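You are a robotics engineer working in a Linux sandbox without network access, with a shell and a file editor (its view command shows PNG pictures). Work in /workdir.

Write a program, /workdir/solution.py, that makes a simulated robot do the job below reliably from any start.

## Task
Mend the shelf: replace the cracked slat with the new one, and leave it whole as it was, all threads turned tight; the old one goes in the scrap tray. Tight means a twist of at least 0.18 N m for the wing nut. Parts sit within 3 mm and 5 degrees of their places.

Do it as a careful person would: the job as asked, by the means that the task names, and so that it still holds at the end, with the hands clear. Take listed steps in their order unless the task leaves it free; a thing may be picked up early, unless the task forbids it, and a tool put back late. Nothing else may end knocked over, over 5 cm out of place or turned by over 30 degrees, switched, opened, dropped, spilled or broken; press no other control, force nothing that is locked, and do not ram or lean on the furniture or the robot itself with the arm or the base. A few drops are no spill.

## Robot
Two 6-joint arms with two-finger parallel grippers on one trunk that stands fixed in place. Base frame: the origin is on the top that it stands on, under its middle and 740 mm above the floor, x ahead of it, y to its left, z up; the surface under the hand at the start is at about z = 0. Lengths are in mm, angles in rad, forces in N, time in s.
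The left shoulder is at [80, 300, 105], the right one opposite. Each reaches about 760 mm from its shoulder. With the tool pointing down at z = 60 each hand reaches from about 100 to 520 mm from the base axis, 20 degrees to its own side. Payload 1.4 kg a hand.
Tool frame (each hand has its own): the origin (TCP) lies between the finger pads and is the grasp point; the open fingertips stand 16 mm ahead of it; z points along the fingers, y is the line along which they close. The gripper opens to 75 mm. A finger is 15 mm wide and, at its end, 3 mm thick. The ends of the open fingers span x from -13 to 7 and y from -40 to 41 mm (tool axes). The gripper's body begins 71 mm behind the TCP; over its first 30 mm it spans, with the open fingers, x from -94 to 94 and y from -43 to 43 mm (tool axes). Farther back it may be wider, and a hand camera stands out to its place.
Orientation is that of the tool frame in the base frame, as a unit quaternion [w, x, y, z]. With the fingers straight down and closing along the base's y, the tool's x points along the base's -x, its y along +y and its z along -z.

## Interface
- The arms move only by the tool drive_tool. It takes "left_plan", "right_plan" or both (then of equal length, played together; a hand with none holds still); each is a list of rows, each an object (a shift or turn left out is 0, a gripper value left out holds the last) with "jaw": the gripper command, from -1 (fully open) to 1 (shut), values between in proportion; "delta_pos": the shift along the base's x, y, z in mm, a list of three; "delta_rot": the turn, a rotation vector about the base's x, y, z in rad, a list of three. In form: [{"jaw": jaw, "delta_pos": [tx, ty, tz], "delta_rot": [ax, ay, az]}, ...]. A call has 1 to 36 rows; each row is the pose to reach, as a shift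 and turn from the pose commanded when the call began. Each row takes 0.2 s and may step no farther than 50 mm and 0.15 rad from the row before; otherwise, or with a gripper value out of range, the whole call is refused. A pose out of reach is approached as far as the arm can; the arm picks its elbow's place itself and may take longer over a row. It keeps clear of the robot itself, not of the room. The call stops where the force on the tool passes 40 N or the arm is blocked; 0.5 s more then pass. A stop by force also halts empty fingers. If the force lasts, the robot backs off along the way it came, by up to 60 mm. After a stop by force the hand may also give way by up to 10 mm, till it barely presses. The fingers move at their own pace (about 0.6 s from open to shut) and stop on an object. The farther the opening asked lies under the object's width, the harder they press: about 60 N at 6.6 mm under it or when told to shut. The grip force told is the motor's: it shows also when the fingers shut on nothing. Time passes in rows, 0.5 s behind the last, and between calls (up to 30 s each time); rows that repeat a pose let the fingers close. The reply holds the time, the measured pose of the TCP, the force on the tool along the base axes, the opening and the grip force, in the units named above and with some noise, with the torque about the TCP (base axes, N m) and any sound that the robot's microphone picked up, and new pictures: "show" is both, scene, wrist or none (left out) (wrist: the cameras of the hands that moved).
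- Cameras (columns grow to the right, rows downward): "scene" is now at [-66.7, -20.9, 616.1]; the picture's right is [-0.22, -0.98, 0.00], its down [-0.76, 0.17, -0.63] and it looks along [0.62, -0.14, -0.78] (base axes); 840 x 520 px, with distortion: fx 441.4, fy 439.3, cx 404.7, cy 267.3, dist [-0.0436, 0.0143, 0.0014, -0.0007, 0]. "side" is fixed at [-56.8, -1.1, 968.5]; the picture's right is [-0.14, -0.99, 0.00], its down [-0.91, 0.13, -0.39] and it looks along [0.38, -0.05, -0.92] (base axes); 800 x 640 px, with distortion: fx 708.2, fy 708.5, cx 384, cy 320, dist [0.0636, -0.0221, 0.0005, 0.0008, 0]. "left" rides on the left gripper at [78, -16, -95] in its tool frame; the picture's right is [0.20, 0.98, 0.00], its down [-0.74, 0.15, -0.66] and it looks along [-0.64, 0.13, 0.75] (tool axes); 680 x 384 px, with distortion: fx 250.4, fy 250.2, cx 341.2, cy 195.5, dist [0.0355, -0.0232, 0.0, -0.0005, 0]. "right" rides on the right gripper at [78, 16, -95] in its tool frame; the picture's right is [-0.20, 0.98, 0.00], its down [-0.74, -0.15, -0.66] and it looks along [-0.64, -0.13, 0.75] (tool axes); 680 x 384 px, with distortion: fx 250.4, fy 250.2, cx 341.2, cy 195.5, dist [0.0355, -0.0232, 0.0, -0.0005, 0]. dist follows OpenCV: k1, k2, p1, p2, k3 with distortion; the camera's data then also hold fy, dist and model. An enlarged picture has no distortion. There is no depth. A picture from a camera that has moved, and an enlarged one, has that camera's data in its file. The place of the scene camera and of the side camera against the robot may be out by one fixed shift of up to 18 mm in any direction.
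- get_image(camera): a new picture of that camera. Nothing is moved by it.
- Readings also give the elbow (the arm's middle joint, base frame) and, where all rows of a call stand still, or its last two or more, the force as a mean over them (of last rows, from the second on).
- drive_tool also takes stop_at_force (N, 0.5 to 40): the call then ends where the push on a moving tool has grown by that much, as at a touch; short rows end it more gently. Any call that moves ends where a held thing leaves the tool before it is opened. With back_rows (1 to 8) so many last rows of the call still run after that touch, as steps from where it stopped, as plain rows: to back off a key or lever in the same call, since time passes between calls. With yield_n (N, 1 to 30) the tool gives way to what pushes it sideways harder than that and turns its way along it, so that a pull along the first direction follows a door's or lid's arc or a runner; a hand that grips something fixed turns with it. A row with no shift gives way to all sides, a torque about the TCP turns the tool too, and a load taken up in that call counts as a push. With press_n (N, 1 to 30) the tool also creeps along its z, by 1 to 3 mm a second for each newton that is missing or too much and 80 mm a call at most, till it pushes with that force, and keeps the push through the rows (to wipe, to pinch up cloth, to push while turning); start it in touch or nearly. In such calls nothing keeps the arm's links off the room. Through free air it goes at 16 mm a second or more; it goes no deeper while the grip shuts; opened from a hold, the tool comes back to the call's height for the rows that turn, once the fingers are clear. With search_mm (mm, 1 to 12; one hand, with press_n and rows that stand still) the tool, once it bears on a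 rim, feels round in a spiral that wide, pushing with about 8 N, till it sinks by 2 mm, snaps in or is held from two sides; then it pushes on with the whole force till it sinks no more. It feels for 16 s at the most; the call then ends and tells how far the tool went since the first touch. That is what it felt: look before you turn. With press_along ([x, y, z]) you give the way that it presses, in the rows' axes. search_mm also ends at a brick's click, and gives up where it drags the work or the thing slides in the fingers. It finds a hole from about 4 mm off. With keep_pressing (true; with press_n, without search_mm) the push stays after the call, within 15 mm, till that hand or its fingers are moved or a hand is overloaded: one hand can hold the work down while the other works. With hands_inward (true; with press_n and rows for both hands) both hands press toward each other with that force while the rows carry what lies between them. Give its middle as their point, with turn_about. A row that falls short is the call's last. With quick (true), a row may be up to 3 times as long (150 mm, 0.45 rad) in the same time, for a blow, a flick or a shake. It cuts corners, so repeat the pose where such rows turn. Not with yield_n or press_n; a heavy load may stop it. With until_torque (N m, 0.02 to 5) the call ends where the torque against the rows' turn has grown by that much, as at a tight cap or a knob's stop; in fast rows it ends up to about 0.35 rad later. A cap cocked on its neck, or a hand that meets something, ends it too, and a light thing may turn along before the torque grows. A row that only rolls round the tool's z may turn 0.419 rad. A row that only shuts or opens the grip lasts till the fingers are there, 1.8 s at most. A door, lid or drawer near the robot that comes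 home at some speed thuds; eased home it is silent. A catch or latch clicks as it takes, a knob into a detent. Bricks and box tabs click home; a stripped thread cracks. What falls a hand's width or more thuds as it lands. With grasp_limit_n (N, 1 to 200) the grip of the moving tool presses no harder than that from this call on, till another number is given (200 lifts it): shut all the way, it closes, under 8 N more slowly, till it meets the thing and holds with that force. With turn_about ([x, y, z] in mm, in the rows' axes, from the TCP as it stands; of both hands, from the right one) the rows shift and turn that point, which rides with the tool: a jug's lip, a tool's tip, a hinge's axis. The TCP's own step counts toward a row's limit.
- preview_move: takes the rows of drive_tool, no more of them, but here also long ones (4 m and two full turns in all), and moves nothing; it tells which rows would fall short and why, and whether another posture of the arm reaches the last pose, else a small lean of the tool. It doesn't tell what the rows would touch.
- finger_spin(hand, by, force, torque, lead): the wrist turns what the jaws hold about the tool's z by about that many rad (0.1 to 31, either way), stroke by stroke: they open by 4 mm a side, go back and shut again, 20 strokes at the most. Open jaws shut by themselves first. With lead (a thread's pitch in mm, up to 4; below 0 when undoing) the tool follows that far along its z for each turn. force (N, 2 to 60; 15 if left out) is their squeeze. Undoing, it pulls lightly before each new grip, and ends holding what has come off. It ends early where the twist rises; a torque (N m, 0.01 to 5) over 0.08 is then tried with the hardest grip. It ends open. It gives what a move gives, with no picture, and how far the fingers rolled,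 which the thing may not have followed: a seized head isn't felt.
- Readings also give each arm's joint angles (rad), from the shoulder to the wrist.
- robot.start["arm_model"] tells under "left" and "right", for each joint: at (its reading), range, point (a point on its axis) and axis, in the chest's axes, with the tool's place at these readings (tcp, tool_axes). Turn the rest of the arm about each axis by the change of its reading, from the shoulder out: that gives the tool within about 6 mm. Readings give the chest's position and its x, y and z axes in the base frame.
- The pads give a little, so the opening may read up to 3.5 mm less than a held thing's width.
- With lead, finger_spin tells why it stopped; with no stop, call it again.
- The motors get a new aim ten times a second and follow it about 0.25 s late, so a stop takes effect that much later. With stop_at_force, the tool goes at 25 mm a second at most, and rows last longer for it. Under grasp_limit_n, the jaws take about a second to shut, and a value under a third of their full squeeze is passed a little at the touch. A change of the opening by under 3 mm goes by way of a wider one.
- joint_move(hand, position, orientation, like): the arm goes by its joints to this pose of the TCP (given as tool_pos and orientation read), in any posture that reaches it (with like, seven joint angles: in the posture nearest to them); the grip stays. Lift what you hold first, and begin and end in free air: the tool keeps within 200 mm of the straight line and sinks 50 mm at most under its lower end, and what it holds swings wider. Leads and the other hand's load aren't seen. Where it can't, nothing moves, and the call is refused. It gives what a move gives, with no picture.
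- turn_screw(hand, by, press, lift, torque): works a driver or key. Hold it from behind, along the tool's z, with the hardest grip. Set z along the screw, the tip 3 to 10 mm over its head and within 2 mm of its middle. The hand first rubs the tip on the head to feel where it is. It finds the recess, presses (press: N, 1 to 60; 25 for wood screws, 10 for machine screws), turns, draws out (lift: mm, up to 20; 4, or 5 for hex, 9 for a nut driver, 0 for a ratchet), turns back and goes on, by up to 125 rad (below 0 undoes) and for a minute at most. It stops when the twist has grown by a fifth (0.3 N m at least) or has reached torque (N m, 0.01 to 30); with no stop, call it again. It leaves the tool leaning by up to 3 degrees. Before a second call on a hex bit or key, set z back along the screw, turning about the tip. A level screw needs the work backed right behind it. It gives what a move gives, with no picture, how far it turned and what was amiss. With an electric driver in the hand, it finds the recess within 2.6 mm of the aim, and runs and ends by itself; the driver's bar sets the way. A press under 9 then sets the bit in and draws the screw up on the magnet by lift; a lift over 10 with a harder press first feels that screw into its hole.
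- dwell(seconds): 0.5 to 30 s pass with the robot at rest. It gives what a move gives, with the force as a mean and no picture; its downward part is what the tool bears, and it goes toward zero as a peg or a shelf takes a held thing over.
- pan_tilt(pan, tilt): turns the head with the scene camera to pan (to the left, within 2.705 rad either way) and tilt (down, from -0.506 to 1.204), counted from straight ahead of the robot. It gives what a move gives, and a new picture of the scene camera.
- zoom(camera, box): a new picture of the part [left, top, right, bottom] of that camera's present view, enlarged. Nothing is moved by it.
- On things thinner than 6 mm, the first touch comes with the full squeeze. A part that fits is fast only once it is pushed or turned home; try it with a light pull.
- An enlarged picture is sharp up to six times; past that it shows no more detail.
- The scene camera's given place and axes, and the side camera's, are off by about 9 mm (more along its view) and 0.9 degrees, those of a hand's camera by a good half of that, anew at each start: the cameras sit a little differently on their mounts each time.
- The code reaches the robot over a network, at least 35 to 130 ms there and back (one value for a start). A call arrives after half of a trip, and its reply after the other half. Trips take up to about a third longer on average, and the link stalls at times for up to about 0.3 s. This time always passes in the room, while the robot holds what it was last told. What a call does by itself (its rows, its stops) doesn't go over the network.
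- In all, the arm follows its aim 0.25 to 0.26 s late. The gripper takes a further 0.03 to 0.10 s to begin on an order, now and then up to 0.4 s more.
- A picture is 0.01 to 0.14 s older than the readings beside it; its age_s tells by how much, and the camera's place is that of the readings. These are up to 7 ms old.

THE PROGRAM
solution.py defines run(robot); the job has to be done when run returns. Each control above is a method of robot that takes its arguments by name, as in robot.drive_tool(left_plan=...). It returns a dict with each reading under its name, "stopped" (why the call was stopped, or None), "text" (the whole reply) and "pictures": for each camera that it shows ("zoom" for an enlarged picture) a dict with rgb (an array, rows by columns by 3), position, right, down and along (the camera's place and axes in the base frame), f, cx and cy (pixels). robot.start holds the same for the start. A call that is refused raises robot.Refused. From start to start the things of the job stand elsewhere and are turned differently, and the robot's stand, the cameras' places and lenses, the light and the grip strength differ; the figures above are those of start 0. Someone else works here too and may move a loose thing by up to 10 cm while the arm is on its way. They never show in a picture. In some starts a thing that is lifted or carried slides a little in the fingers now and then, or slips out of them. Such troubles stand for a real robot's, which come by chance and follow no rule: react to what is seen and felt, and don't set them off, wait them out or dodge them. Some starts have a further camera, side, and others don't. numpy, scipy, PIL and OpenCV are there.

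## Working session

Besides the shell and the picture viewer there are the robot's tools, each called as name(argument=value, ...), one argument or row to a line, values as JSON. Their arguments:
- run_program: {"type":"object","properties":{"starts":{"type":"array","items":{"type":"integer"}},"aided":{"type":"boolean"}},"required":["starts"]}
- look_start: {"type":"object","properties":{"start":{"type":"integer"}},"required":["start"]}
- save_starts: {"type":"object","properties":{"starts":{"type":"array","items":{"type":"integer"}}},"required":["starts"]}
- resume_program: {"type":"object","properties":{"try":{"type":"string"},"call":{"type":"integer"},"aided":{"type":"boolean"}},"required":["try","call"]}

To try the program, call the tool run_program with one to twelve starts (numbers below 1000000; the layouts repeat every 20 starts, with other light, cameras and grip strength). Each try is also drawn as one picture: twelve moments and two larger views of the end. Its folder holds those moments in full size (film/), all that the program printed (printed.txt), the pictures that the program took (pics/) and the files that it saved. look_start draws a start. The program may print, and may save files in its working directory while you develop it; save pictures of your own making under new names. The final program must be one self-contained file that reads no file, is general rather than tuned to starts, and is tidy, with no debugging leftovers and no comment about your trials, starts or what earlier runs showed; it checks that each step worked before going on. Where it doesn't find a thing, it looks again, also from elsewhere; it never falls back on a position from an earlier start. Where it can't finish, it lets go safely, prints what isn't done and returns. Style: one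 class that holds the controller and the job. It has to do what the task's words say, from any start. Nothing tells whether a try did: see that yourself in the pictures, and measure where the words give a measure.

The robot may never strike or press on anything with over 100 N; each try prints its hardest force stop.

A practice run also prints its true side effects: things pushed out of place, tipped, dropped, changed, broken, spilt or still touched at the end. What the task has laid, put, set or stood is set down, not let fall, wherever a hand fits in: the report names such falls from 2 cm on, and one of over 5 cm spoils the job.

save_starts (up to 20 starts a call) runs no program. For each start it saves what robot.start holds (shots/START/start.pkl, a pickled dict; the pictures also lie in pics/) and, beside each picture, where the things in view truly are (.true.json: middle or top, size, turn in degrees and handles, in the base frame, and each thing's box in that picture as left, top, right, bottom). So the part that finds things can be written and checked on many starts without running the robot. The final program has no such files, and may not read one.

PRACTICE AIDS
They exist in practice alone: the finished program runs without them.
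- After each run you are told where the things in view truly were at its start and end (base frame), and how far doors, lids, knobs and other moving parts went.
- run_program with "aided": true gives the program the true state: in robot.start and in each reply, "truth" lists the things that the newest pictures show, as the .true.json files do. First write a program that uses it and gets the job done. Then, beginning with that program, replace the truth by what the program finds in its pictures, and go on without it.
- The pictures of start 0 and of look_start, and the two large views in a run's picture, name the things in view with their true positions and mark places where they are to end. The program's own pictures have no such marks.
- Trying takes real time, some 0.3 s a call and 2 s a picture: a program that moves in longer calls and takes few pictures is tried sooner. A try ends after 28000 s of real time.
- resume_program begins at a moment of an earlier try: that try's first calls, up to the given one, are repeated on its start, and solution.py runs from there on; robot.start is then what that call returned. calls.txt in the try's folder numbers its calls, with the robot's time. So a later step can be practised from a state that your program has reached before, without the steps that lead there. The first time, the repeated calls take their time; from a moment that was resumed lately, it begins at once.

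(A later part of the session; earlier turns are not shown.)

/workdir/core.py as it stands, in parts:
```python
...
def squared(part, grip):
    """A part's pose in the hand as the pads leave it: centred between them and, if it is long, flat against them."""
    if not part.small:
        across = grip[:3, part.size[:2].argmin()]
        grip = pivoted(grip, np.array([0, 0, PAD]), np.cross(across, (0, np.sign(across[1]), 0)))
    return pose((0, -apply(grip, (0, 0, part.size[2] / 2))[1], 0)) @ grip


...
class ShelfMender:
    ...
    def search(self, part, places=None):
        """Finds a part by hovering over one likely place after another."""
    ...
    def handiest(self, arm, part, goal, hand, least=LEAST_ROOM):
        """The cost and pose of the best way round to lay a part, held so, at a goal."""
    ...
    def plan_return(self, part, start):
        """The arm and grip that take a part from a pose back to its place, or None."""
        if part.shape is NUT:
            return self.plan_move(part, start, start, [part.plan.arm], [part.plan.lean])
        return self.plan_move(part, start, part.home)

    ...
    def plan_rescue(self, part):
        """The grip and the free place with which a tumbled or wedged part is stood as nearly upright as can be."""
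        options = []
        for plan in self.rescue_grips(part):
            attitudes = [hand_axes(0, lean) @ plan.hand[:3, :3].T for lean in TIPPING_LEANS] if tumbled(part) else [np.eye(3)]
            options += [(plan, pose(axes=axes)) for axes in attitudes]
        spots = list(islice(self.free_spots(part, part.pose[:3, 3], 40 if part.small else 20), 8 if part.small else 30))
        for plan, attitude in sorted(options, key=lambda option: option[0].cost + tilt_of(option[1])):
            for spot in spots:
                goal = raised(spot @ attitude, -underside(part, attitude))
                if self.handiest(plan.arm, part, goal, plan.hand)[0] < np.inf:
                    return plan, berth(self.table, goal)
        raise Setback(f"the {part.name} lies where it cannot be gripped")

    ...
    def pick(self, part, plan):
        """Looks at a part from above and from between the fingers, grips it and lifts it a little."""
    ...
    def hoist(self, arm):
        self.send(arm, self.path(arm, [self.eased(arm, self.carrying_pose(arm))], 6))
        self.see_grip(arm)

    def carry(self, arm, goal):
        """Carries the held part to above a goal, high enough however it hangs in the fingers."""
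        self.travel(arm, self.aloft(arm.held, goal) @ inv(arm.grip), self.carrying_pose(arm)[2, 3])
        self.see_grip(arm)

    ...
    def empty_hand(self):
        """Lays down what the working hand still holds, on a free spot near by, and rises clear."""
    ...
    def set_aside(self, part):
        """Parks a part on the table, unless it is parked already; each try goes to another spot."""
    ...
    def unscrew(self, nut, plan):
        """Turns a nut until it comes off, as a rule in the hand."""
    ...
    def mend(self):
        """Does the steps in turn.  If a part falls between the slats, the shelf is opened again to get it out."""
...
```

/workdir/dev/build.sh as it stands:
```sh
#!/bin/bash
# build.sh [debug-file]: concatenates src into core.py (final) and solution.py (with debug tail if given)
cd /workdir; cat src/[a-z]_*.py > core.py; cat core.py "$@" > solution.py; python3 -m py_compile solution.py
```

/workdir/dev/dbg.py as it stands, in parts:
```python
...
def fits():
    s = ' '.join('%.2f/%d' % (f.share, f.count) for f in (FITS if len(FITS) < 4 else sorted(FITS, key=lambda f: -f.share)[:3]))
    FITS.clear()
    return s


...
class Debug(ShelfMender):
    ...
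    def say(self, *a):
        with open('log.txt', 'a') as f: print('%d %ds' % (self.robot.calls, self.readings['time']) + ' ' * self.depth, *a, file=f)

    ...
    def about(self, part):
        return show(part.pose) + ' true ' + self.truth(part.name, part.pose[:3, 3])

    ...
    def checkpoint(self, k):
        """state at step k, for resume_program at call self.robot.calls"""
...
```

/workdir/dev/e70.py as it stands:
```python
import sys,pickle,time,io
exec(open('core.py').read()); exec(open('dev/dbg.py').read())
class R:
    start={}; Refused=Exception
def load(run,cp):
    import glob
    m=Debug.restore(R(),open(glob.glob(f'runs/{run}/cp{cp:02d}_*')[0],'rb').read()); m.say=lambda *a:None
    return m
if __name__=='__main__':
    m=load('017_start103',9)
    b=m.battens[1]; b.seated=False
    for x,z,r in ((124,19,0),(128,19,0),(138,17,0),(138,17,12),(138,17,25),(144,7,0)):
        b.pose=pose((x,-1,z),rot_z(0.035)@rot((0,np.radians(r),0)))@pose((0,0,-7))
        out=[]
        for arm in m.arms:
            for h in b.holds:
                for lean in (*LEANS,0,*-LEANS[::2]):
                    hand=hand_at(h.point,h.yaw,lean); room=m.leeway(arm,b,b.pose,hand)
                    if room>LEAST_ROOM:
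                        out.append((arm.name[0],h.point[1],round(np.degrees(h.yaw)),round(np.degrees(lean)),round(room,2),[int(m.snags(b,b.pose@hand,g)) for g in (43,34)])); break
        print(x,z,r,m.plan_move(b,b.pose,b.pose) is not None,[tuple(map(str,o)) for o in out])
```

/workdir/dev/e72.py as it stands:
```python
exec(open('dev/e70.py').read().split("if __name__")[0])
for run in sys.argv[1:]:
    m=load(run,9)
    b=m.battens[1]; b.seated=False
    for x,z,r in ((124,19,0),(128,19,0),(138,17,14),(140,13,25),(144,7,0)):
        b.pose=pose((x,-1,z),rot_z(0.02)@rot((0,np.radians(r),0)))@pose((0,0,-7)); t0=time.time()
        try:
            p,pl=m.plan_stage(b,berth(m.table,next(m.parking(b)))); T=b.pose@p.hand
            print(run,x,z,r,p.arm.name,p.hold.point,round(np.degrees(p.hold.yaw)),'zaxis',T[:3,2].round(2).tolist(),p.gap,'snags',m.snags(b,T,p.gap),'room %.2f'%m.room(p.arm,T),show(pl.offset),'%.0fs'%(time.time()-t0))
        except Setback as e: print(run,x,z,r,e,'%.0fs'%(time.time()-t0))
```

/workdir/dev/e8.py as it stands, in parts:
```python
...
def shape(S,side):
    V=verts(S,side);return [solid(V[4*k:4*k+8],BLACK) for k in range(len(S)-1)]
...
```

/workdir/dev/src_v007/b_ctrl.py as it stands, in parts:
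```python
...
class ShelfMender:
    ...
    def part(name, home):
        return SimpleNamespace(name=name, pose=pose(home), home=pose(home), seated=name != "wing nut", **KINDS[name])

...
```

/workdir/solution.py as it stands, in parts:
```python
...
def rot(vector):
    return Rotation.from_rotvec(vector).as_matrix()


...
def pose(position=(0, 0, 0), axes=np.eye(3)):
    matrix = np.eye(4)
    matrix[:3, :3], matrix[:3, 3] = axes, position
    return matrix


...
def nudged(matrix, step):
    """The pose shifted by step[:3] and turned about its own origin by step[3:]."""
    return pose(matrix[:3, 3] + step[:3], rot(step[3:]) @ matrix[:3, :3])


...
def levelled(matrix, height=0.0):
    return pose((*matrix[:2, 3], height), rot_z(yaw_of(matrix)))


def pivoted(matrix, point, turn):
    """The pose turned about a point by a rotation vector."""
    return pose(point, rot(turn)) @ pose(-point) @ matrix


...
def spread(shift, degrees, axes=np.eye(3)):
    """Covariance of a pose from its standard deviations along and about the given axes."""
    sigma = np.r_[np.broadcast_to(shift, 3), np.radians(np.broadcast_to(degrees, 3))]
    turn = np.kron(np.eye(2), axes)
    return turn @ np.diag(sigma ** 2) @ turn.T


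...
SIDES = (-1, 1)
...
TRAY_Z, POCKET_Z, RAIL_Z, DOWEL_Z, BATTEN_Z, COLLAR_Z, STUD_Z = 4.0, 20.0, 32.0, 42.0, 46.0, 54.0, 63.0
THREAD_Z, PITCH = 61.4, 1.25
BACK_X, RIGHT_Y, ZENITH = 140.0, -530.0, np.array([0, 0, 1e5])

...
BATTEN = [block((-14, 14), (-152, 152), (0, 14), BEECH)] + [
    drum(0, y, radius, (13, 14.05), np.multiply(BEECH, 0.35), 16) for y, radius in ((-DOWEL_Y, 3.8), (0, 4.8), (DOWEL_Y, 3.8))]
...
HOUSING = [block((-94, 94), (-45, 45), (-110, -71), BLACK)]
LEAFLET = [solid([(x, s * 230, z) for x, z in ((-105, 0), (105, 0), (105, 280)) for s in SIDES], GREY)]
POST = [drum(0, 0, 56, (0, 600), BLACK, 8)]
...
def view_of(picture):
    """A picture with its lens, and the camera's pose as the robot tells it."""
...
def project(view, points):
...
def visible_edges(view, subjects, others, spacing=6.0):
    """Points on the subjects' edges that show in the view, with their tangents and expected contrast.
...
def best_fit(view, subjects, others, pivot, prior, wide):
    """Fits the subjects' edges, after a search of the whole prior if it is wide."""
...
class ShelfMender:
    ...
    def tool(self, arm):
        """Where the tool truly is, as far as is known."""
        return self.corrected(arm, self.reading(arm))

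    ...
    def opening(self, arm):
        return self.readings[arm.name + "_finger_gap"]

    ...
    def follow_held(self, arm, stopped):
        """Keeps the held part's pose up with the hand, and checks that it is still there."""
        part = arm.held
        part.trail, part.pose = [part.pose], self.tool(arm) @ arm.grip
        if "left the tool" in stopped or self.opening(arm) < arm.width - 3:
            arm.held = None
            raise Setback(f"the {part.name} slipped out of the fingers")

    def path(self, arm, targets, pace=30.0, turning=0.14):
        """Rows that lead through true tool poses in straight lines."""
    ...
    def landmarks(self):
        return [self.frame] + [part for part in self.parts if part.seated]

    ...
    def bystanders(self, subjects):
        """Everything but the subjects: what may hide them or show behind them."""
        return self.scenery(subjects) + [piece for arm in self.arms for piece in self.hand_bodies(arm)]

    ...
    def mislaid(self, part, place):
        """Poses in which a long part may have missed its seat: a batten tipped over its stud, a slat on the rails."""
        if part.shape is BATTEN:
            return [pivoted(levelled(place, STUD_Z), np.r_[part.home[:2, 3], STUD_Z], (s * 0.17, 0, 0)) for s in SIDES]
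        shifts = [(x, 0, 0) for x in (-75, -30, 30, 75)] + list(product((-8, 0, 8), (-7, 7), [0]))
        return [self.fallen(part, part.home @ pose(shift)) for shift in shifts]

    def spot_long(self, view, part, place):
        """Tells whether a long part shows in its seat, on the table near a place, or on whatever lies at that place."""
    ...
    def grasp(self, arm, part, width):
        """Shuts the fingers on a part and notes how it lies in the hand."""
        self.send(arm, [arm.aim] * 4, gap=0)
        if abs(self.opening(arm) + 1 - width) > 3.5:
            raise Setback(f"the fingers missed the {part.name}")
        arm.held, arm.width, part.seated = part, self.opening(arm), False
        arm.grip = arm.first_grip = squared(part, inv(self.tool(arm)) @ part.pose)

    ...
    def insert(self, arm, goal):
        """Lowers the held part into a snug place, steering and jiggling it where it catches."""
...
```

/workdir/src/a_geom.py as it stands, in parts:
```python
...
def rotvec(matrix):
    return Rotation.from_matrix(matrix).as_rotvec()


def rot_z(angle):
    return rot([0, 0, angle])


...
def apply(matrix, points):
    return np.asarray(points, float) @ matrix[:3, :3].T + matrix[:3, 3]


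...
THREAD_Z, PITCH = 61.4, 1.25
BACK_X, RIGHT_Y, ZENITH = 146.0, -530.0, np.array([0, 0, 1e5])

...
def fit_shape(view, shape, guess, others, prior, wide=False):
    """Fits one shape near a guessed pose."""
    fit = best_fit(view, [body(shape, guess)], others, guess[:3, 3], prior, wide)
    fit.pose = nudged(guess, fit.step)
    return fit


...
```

```bash
cd /workdir; python3 - <<'E'
import sys; sys.path.insert(0,'dev'); from ed import *
sub(A,'BACK_X, RIGHT_Y, ZENITH = 146.0','BACK_X, RIGHT_Y, ZENITH = 140.0')
sub(A,'((-105, 0), (105, 0), (105, 280))','((-85, 0), (105, 0), (105, 265))')
sub(C,'''a batten tipped over its stud, a slat on the rails."""
        if part.shape is BATTEN:
            return [pivoted(levelled(place, STUD_Z), np.r_[part.home[:2, 3], STUD_Z], (s * 0.17, 0, 0)) for s in SIDES]
''','''a batten on its stud or beside its rail, a slat on the rails."""
        if part.shape is BATTEN:
            side = np.sign(part.home[0, 3])
            beside = [pose((side * x, 0, z), rot((0, side * roll, 0))) for x, z, roll in ((127, 12, 0), (136, 10, 0.25), (138, 7, 0.5))]
            return beside + [pivoted(levelled(place, STUD_Z), np.r_[part.home[:2, 3], STUD_Z], (s * 0.17, 0, 0)) for s in SIDES]
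''')
sub(D,'if abs(self.opening(arm) + 1 - width) > 3.5:','if abs(self.opening(arm) + 1 - width) > (3.5 if part.small else 4.5):')
sub(B,'self.opening(arm) < arm.width - 3:','self.opening(arm) < arm.width - 4:')
E
dev/build.sh; cp dev/final_v019.py solution.py
cat > dev/e74.py <<'E'
exec(open('dev/e70.py').read().split("if __name__")[0])
import json
def loadpic(path):
    p=json.load(open(path[:-4]+'.json')); p={k:(np.array(v,float) if isinstance(v,list) else v) for k,v in p.items()}
    p['rgb']=cv2.imread(path)[:,:,::-1].copy(); return p
m=load('017_start103',9); m.save=False; m.say=lambda *a:print(*a)
b=m.battens[1]; b.seated=False; arm=m.arms[0]; ims=[]
for n in (413,415,419):
    v=view_of(loadpic(f'runs/019_start143/pics/{n}_right.png')); v.pose=pose((-379,48,0))@v.pose; v.n=n
    b.pose=pose((94,0,82))
    for pr in (spread(12,3),spread(3,1),spread(1,.3)):
        m.tool=lambda a: v.pose@inv(arm.mount) if a is arm else a.rest
        m.opening=lambda a:75
        marks=m.landmarks(); piv=m.tool(arm)[:3,3]
        fit=best_fit(v,marks,m.bystanders(marks),piv,pr,True)
        v.pose=inv(nudged(pose(piv),fit.step)@pose(-piv))@v.pose
    print(n,fit.share,fit.count); fits(); v.doubt=spread(.5,.15)
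    r=m.spot_long(v,b,pose((94,0,82)))
    im=v.rgb[:,:,::-1].astype(np.uint8).copy()
    for u in project(v,visible_edges(v,[b],m.bystanders([b]),4)[0]): cv2.circle(im,tuple(u.round().astype(int).tolist()),1,(0,255,0),-1)
    ims.append(im)
cv2.imwrite('dev/t.png',np.vstack(ims))
E
python3 dev/e72.py 017_start103 017_start111 017_start104 > /tmp/b.txt & python3 dev/e74.py; wait; cat /tmp/b.txt
```

```text
413 0.64946556 400
  on_table 0.12 [50.0 32.0 0.0 y0.0 t0.0]
  choose v413 batten True 0.82/47 0.76/44 0.74/60 guess [94.0 0.0 32.0 y0.0 t0.0] [133.8 4.6 10.2 y-0.4 t14.9] true [95.  1. 32.] y0 t0
415 0.4818466 433
  on_table 0.59 [62.0 84.0 0.0 y-90.0 t0.0]
  choose v415 batten False 0.06/9 0.14/11 0.18/15 guess [62.0 84.0 0.0 y-90.0 t0.0] [94.0 0.0 82.0 y0.0 t0.0] true [95.  1. 32.] y0 t0
  choose v415 batten True 0.68/79 0.68/75 0.68/78 guess [94.0 0.0 32.0 y0.0 t0.0] [131.0 -1.7 13.0 y0.6 t0.4] true [95.  1. 32.] y0 t0
419 0.58469665 485
  on_table 0.55 [130.0 -20.0 0.0 y6.0 t0.0]
  choose v419 batten False 0.09/8 0.19/12 0.55/46 guess [130.0 -20.0 0.0 y6.0 t0.0] [94.0 0.0 82.0 y0.0 t0.0] true [95.  1. 32.] y0 t0
  choose v419 batten True 0.72/58 0.72/58 0.67/53 guess [94.0 0.0 32.0 y0.0 t0.0] [133.6 1.8 12.6 y1.5 t1.7] true [95.  1. 32.] y0 t0
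017_start103 124 19 0 the batten lies where it cannot be gripped 4s
017_start103 128 19 0 right [  0. -80.   8.] 90 zaxis [-0.01, 0.42, -0.91] 34.0 snags 15 room 0.29 [-190.0 0.0 0.0 y0.0 t0.0] 1s
017_start103 138 17 14 the batten lies where it cannot be gripped 3s
017_start103 140 13 25 the batten lies where it cannot be gripped 3s
017_start103 144 7 0 the batten lies where it cannot be gripped 3s
017_start111 124 19 0 the batten lies where it cannot be gripped 4s
017_start111 128 19 0 right [  0. -80.   8.] 90 zaxis [-0.01, 0.5, -0.87] 34.0 snags 18 room 0.27 [-165.0 0.0 0.0 y0.0 t0.0] 1s
017_start111 138 17 14 the batten lies where it cannot be gripped 3s
017_start111 140 13 25 the batten lies where it cannot be gripped 3s
017_start111 144 7 0 the batten lies where it cannot be gripped 3s
017_start104 124 19 0 the batten lies where it cannot be gripped 4s
017_start104 128 19 0 left [0. 0. 8.] -90 zaxis [0.01, -0.26, -0.97] 34.0 snags 18 room 0.31 [-190.0 -25.0 0.0 y0.0 t0.0] 1s
017_start104 138 17 14 left [ 0. 80.  8.] -90 zaxis [0.0, -0.21, -0.98] 36.0 snags 23 room 0.33 [60.0 275.0 0.0 y90.0 t0.0] 2s
017_start104 140 13 25 the batten lies where it cannot be gripped 2s
017_start104 144 7 0 the batten lies where it cannot be gripped 3s
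```

View /workdir/dev/t.png

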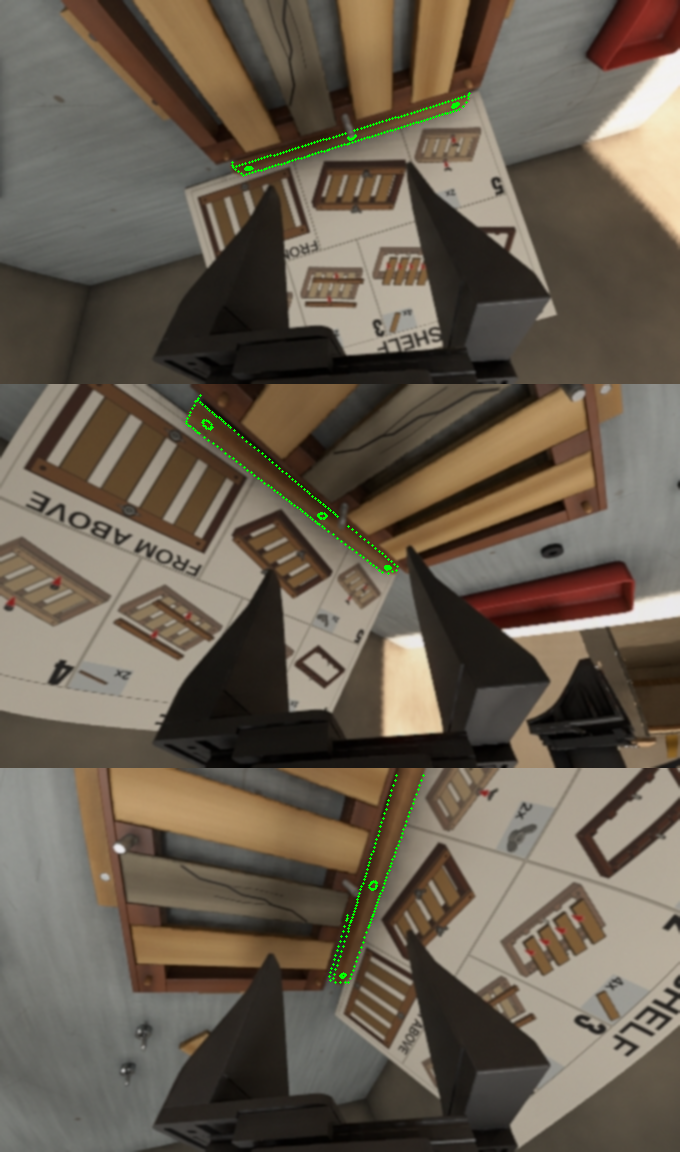

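```bash
cd /workdir; sed -i 's/m.say=lambda \*a:None$/m.say=lambda *a:None; m.fixtures[0].shape=LEAFLET/' dev/e70.py; python3 - <<'E'
from PIL import Image
import numpy as np
def c(n,box): 
    a=np.array(Image.open(f'runs/019_start143/pics/{n}_right.png').convert('RGB').crop(box)); a=(255*(a/255)**0.6).astype('uint8')
    return Image.fromarray(a).resize((a.shape[1]*3,a.shape[0]*3),Image.BICUBIC)
o=Image.new('RGB',(1250,930))
o.paste(c(415,(170,0,420,200)),(0,0)); o.paste(c(419,(290,0,450,240)),(760,0)); o.paste(c(413,(220,80,480,185)),(0,610))
o.save('dev/t.png')
E
```

```text
(no output)
```

View /workdir/dev/t.png

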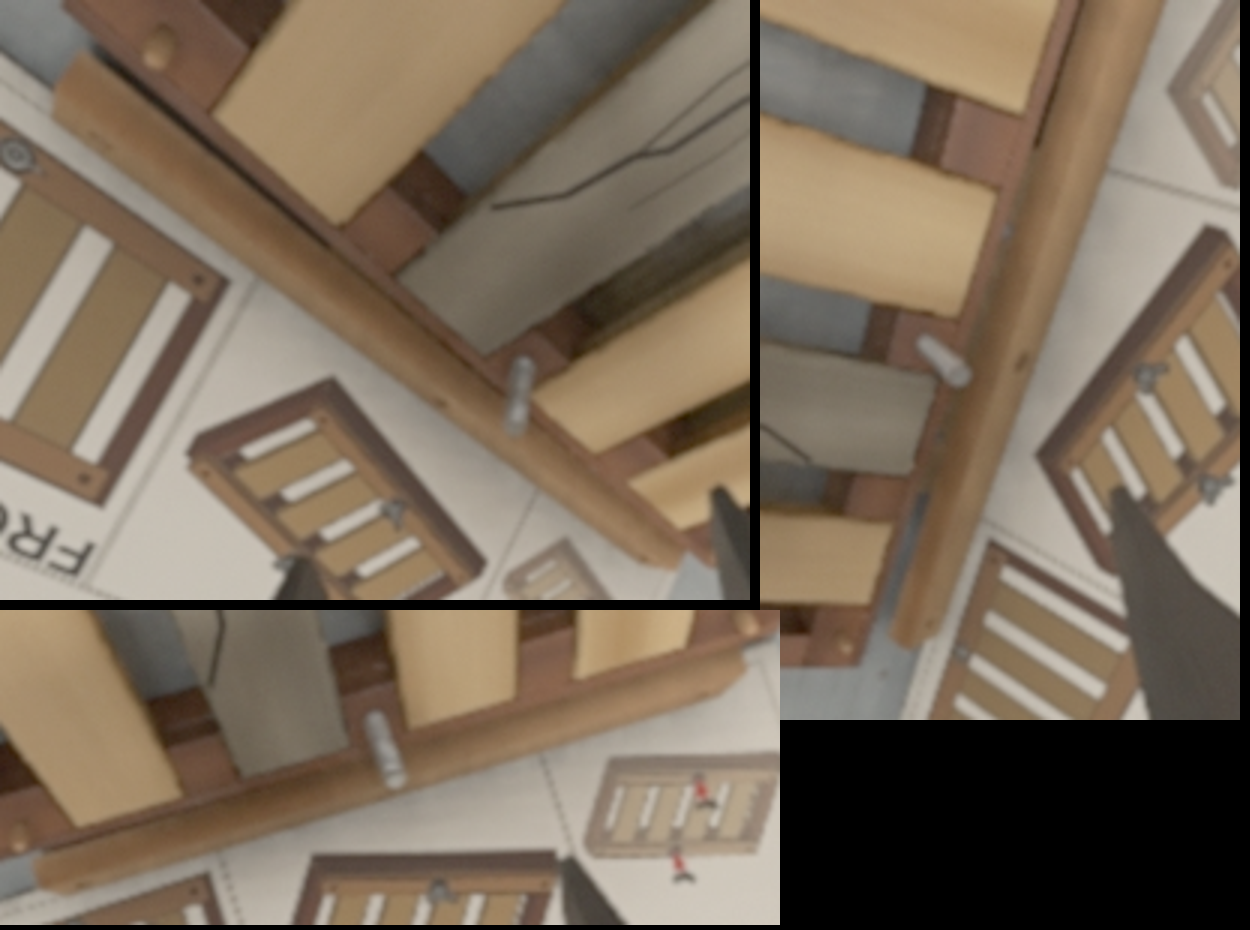

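```bash
cd /workdir; python3 - <<'E'
s=open('dev/e74.py').read()
i=s.index('    r=m.spot_long')
s=s[:i]+'''    print('cam',v.pose[:3,3]); res=[]
    for r in range(-75,91,15):
        g=pose((138,-1,17),rot_z(0.035)@rot((0,np.radians(r),0)))@pose((0,0,-7))
        f=fit_shape(v,BATTEN,g,m.bystanders([b]),spread(1.5,(0.3,4,0.3))); res.append(f)
        print(r,'%.2f/%d'%(f.share,f.count),apply(f.pose,(0,0,7)),round(np.degrees(rotvec(f.pose[:3,:3])[1])),end=' | ')
    print()
    b.pose=max(res,key=lambda f:f.share).pose
    im=cv2.resize(v.rgb[:,:,::-1].astype(np.uint8),None,fx=2.5,fy=2.5)
    for u in project(v,visible_edges(v,[b],m.bystanders([b]),4)[0]): cv2.circle(im,tuple((u*2.5+.75).round().astype(int).tolist()),1,(0,255,0),-1)
    ims.append(im[:600,425:1200])
cv2.imwrite('dev/t.png',np.hstack(ims[1:]))
'''
open('dev/e75.py','w').write(s)
E
python3 dev/e75.py
```

```text
413 0.64946556 400
cam [-101.5  -23.7  251.4]
-75 0.38/23 [136.   -1.1  14.7] -77 | -60 0.41/25 [136.   -1.3  14.8] -61 | -45 0.45/27 [136.5  -1.3  15.5] -47 | -30 0.35/21 [135.9  -1.4  15.1] -33 | -15 0.25/23 [136.4  -1.3  15.4] -16 | 0 0.49/32 [136.   -1.2  15. ] 0 | 15 0.63/43 [137.5  -0.9  16. ] 17 | 30 0.77/44 [138.4  -0.5  17.7] 29 | 45 0.47/42 [139.7  -0.7  17.8] 51 | 60 0.79/44 [138.   -0.8  16.7] 62 | 75 0.78/38 [136.6  -0.9  15.6] 75 | 90 0.60/29 [135.8  -1.1  14.8] 91 | 
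415 0.4818466 433
cam [ -55.8 -133.1  244.8]
-75 0.66/47 [135.4  -1.4  14.3] -77 | -60 0.65/47 [135.4  -1.2  14.6] -60 | -45 0.78/93 [136.5  -1.2  15.4] -43 | -30 0.07/25 [138.5  -1.3  17. ] -29 | -15 0.26/41 [136.4  -1.2  15.6] -15 | 0 0.64/75 [135.2  -0.9  15. ] -2 | 15 0.67/47 [137.3  -2.   16.2] 18 | 30 0.62/54 [138.5  -2.   17.7] 30 | 45 0.70/111 [141.7  -1.5  19.9] 47 | 60 0.57/51 [139.   -1.1  17.6] 62 | 75 0.72/49 [137.1  -2.   16.2] 76 | 90 0.86/48 [135.9  -1.4  14.7] 92 | 
419 0.58469665 485
cam [-29.4  67.2 292.8]
-75 0.62/41 [137.1  -1.2  16.3] -76 | -60 0.61/41 [136.3  -1.4  16.1] -61 | -45 0.61/43 [136.9  -1.1  16.3] -44 | -30 0.67/48 [137.6  -1.2  16.7] -30 | -15 0.52/39 [136.8  -1.3  16.2] -15 | 0 0.57/50 [136.3  -1.2  16.2] -2 | 15 0.65/45 [137.7  -1.1  16.5] 17 | 30 0.75/61 [138.4  -1.   17.4] 29 | 45 0.40/28 [139.5  -0.8  18.4] 41 | 60 0.46/40 [141.6  -0.9  18.3] 67 | 75 0.59/41 [139.4  -0.9  17.3] 79 | 90 0.80/49 [137.9  -1.   16.8] 91 | 
```

View /workdir/dev/t.png

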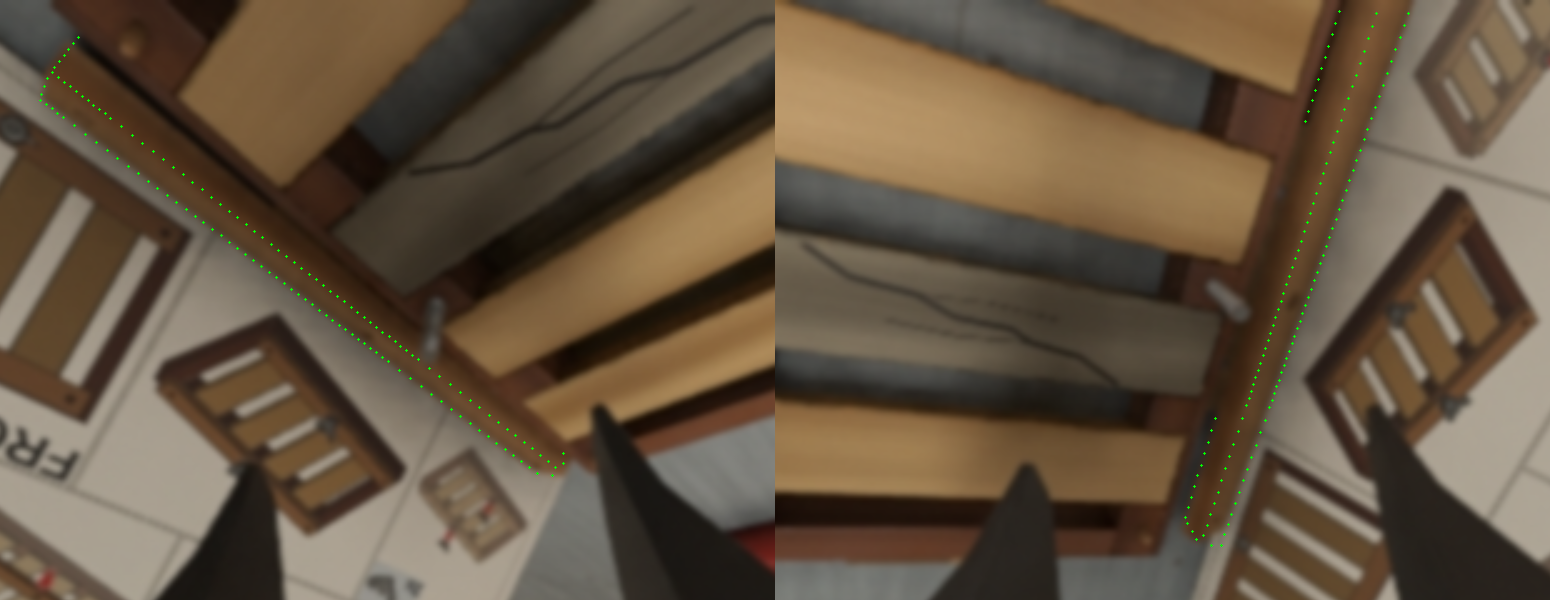

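```bash
cd /workdir; cat > dev/x_back.py <<'E'

class Enough(Exception): pass


class Dropper(Debug):
    def send(self, arm, aims, gap=None, **o):
        if self.readings['time'] > 2300: raise Enough
        if self.readings['time'] > self.limit:
            self.limit = 1e9
            raise Enough
        return super().send(arm, aims, gap, **o)

    def trial(self, part, dx):
        if getattr(part, 'lost', False): return
        try:
            self.limit = self.readings['time'] + 330
            if self.working.held is not part:
                self.pick(part, self.plan_return(part, part.pose))
            arm = self.working
            self.hoist(arm)
            self.carry(arm, pose((dx, 0, 0)) @ self.handiest(arm, part, part.home, inv(arm.grip))[1])
            self.say('!! DROP', part.name, dx, self.about(part))
            arm.held = None
            self.send(arm, [arm.aim] * 4, gap=self.opening(arm) + 8)
            self.send(arm, [arm.aim] * 3, gap=0)
            self.checkpoint(50 + self.robot.calls)
            self.empty_hand()
            self.search(part)
            self.say('!! LANDED', part.name, self.about(part))
            self.set_aside(part)
            self.say('!! RECOVERED', part.name, self.about(part))
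        except (Setback, Enough) as e:
            self.say('!! LOST', part.name, e, self.about(part))
            part.lost, self.limit, self.depth = True, 1e9, 0
            self.empty_hand()
        self.limit = 1e9

    def take_apart(self):
        nut, collar, batten = self.nuts[1], self.collars[1], self.battens[1]
        self.unscrew(nut, nut.plan)
        self.trial(nut, self.rng.uniform(8, 22))
        self.trial(collar, self.rng.uniform(8, 20))
        self.trial(batten, -self.rng.uniform(5, 12))
        self.trial(batten, self.rng.uniform(5, 9))
        self.trial(batten, self.rng.uniform(4, 14))
        self.trial(nut, self.rng.uniform(18, 28))
        self.trial(collar, self.rng.uniform(18, 28))
        raise Enough


def run(robot):
    m = Dropper(robot)
    m.rng, m.limit = np.random.default_rng(int(abs(sum(robot.start['left_tool_pos'])) * 100)), 1e9
    try: m.mend()
    except Enough: print('enough')
E
dev/build.sh dev/dbg.py dev/x_back.py; python3 dev/e72.py 017_start103 017_start111 > /tmp/b.txt & python3 dev/dry.py 0.25 22 | tail -12; wait; cat /tmp/b.txt
```

```text
== 22 28s The shelf is mended.
017_start103 124 19 0 the batten lies where it cannot be gripped 4s
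017_start103 128 19 0 right [  0. -35.   8.] 90 zaxis [-0.01, 0.5, -0.87] 34.0 snags 18 room 0.28 [-190.0 0.0 0.0 y0.0 t0.0] 1s
017_start103 138 17 14 right [0. 0. 8.] -90 zaxis [-0.01, 0.45, -0.89] 43.0 snags 2 room 0.17 [-165.0 -100.0 0.0 y0.0 t0.0] 4s
017_start103 140 13 25 the batten lies where it cannot be gripped 6s
017_start103 144 7 0 right [  0. -80.   8.] -90 zaxis [-0.01, 0.31, -0.95] 36.0 snags 9 room 0.30 [-165.0 -25.0 0.0 y0.0 t0.0] 4s
017_start111 124 19 0 the batten lies where it cannot be gripped 4s
017_start111 128 19 0 right [  0. -80.   8.] 90 zaxis [-0.01, 0.5, -0.87] 34.0 snags 15 room 0.27 [-165.0 0.0 0.0 y0.0 t0.0] 2s
017_start111 138 17 14 left [ 0. 35.  8.] -90 zaxis [0.01, -0.57, -0.82] 43.0 snags 1 room 0.28 [-165.0 0.0 0.0 y0.0 t0.0] 4s
017_start111 140 13 25 the batten lies where it cannot be gripped 4s
017_start111 144 7 0 left [ 0. 80.  8.] -90 zaxis [0.01, -0.5, -0.87] 34.0 snags 0 room 0.29 [-165.0 0.0 0.0 y0.0 t0.0] 1s
```

```bash
cd /workdir; python3 - <<'E'
import sys; sys.path.insert(0,'dev'); from ed import *
sub(D,'if self.handiest(plan.arm, part, goal, plan.hand)[0] < np.inf:','if self.handiest(plan.arm, part, goal, inv(squared(part, inv(plan.hand))))[0] < np.inf:')
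E
dev/build.sh dev/dbg.py dev/x_back.py; python3 dev/e72.py 017_start103 > /tmp/b.txt & python3 dev/e72.py 017_start111; wait; cat /tmp/b.txt
```

```text
017_start111 124 19 0 the batten lies where it cannot be gripped 4s
017_start111 128 19 0 right [  0. -80.   8.] 90 zaxis [-0.01, 0.5, -0.87] 34.0 snags 15 room 0.27 [-165.0 0.0 0.0 y0.0 t0.0] 1s
017_start111 138 17 14 left [ 0. 35.  8.] 90 zaxis [0.01, -0.31, -0.95] 43.0 snags 2 room 0.13 [-165.0 100.0 0.0 y0.0 t0.0] 3s
017_start111 140 13 25 left [0. 0. 8.] 90 zaxis [0.01, -0.45, -0.89] 43.0 snags 4 room 0.08 [-165.0 125.0 0.0 y0.0 t0.0] 3s
017_start111 144 7 0 left [ 0. 80.  8.] -90 zaxis [0.01, -0.5, -0.87] 34.0 snags 0 room 0.29 [-165.0 0.0 0.0 y0.0 t0.0] 1s
017_start103 124 19 0 the batten lies where it cannot be gripped 4s
017_start103 128 19 0 right [  0. -35.   8.] 90 zaxis [-0.01, 0.5, -0.87] 34.0 snags 18 room 0.28 [-190.0 0.0 0.0 y0.0 t0.0] 1s
017_start103 138 17 14 right [0. 0. 8.] -90 zaxis [-0.01, 0.45, -0.89] 43.0 snags 2 room 0.17 [-165.0 -100.0 0.0 y0.0 t0.0] 3s
017_start103 140 13 25 right [0. 0. 8.] -90 zaxis [-0.01, 0.45, -0.89] 43.0 snags 3 room 0.17 [-165.0 -100.0 0.0 y0.0 t0.0] 3s
017_start103 144 7 0 right [  0. -80.   8.] -90 zaxis [-0.01, 0.31, -0.95] 36.0 snags 9 room 0.30 [-165.0 -25.0 0.0 y0.0 t0.0] 4s
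```

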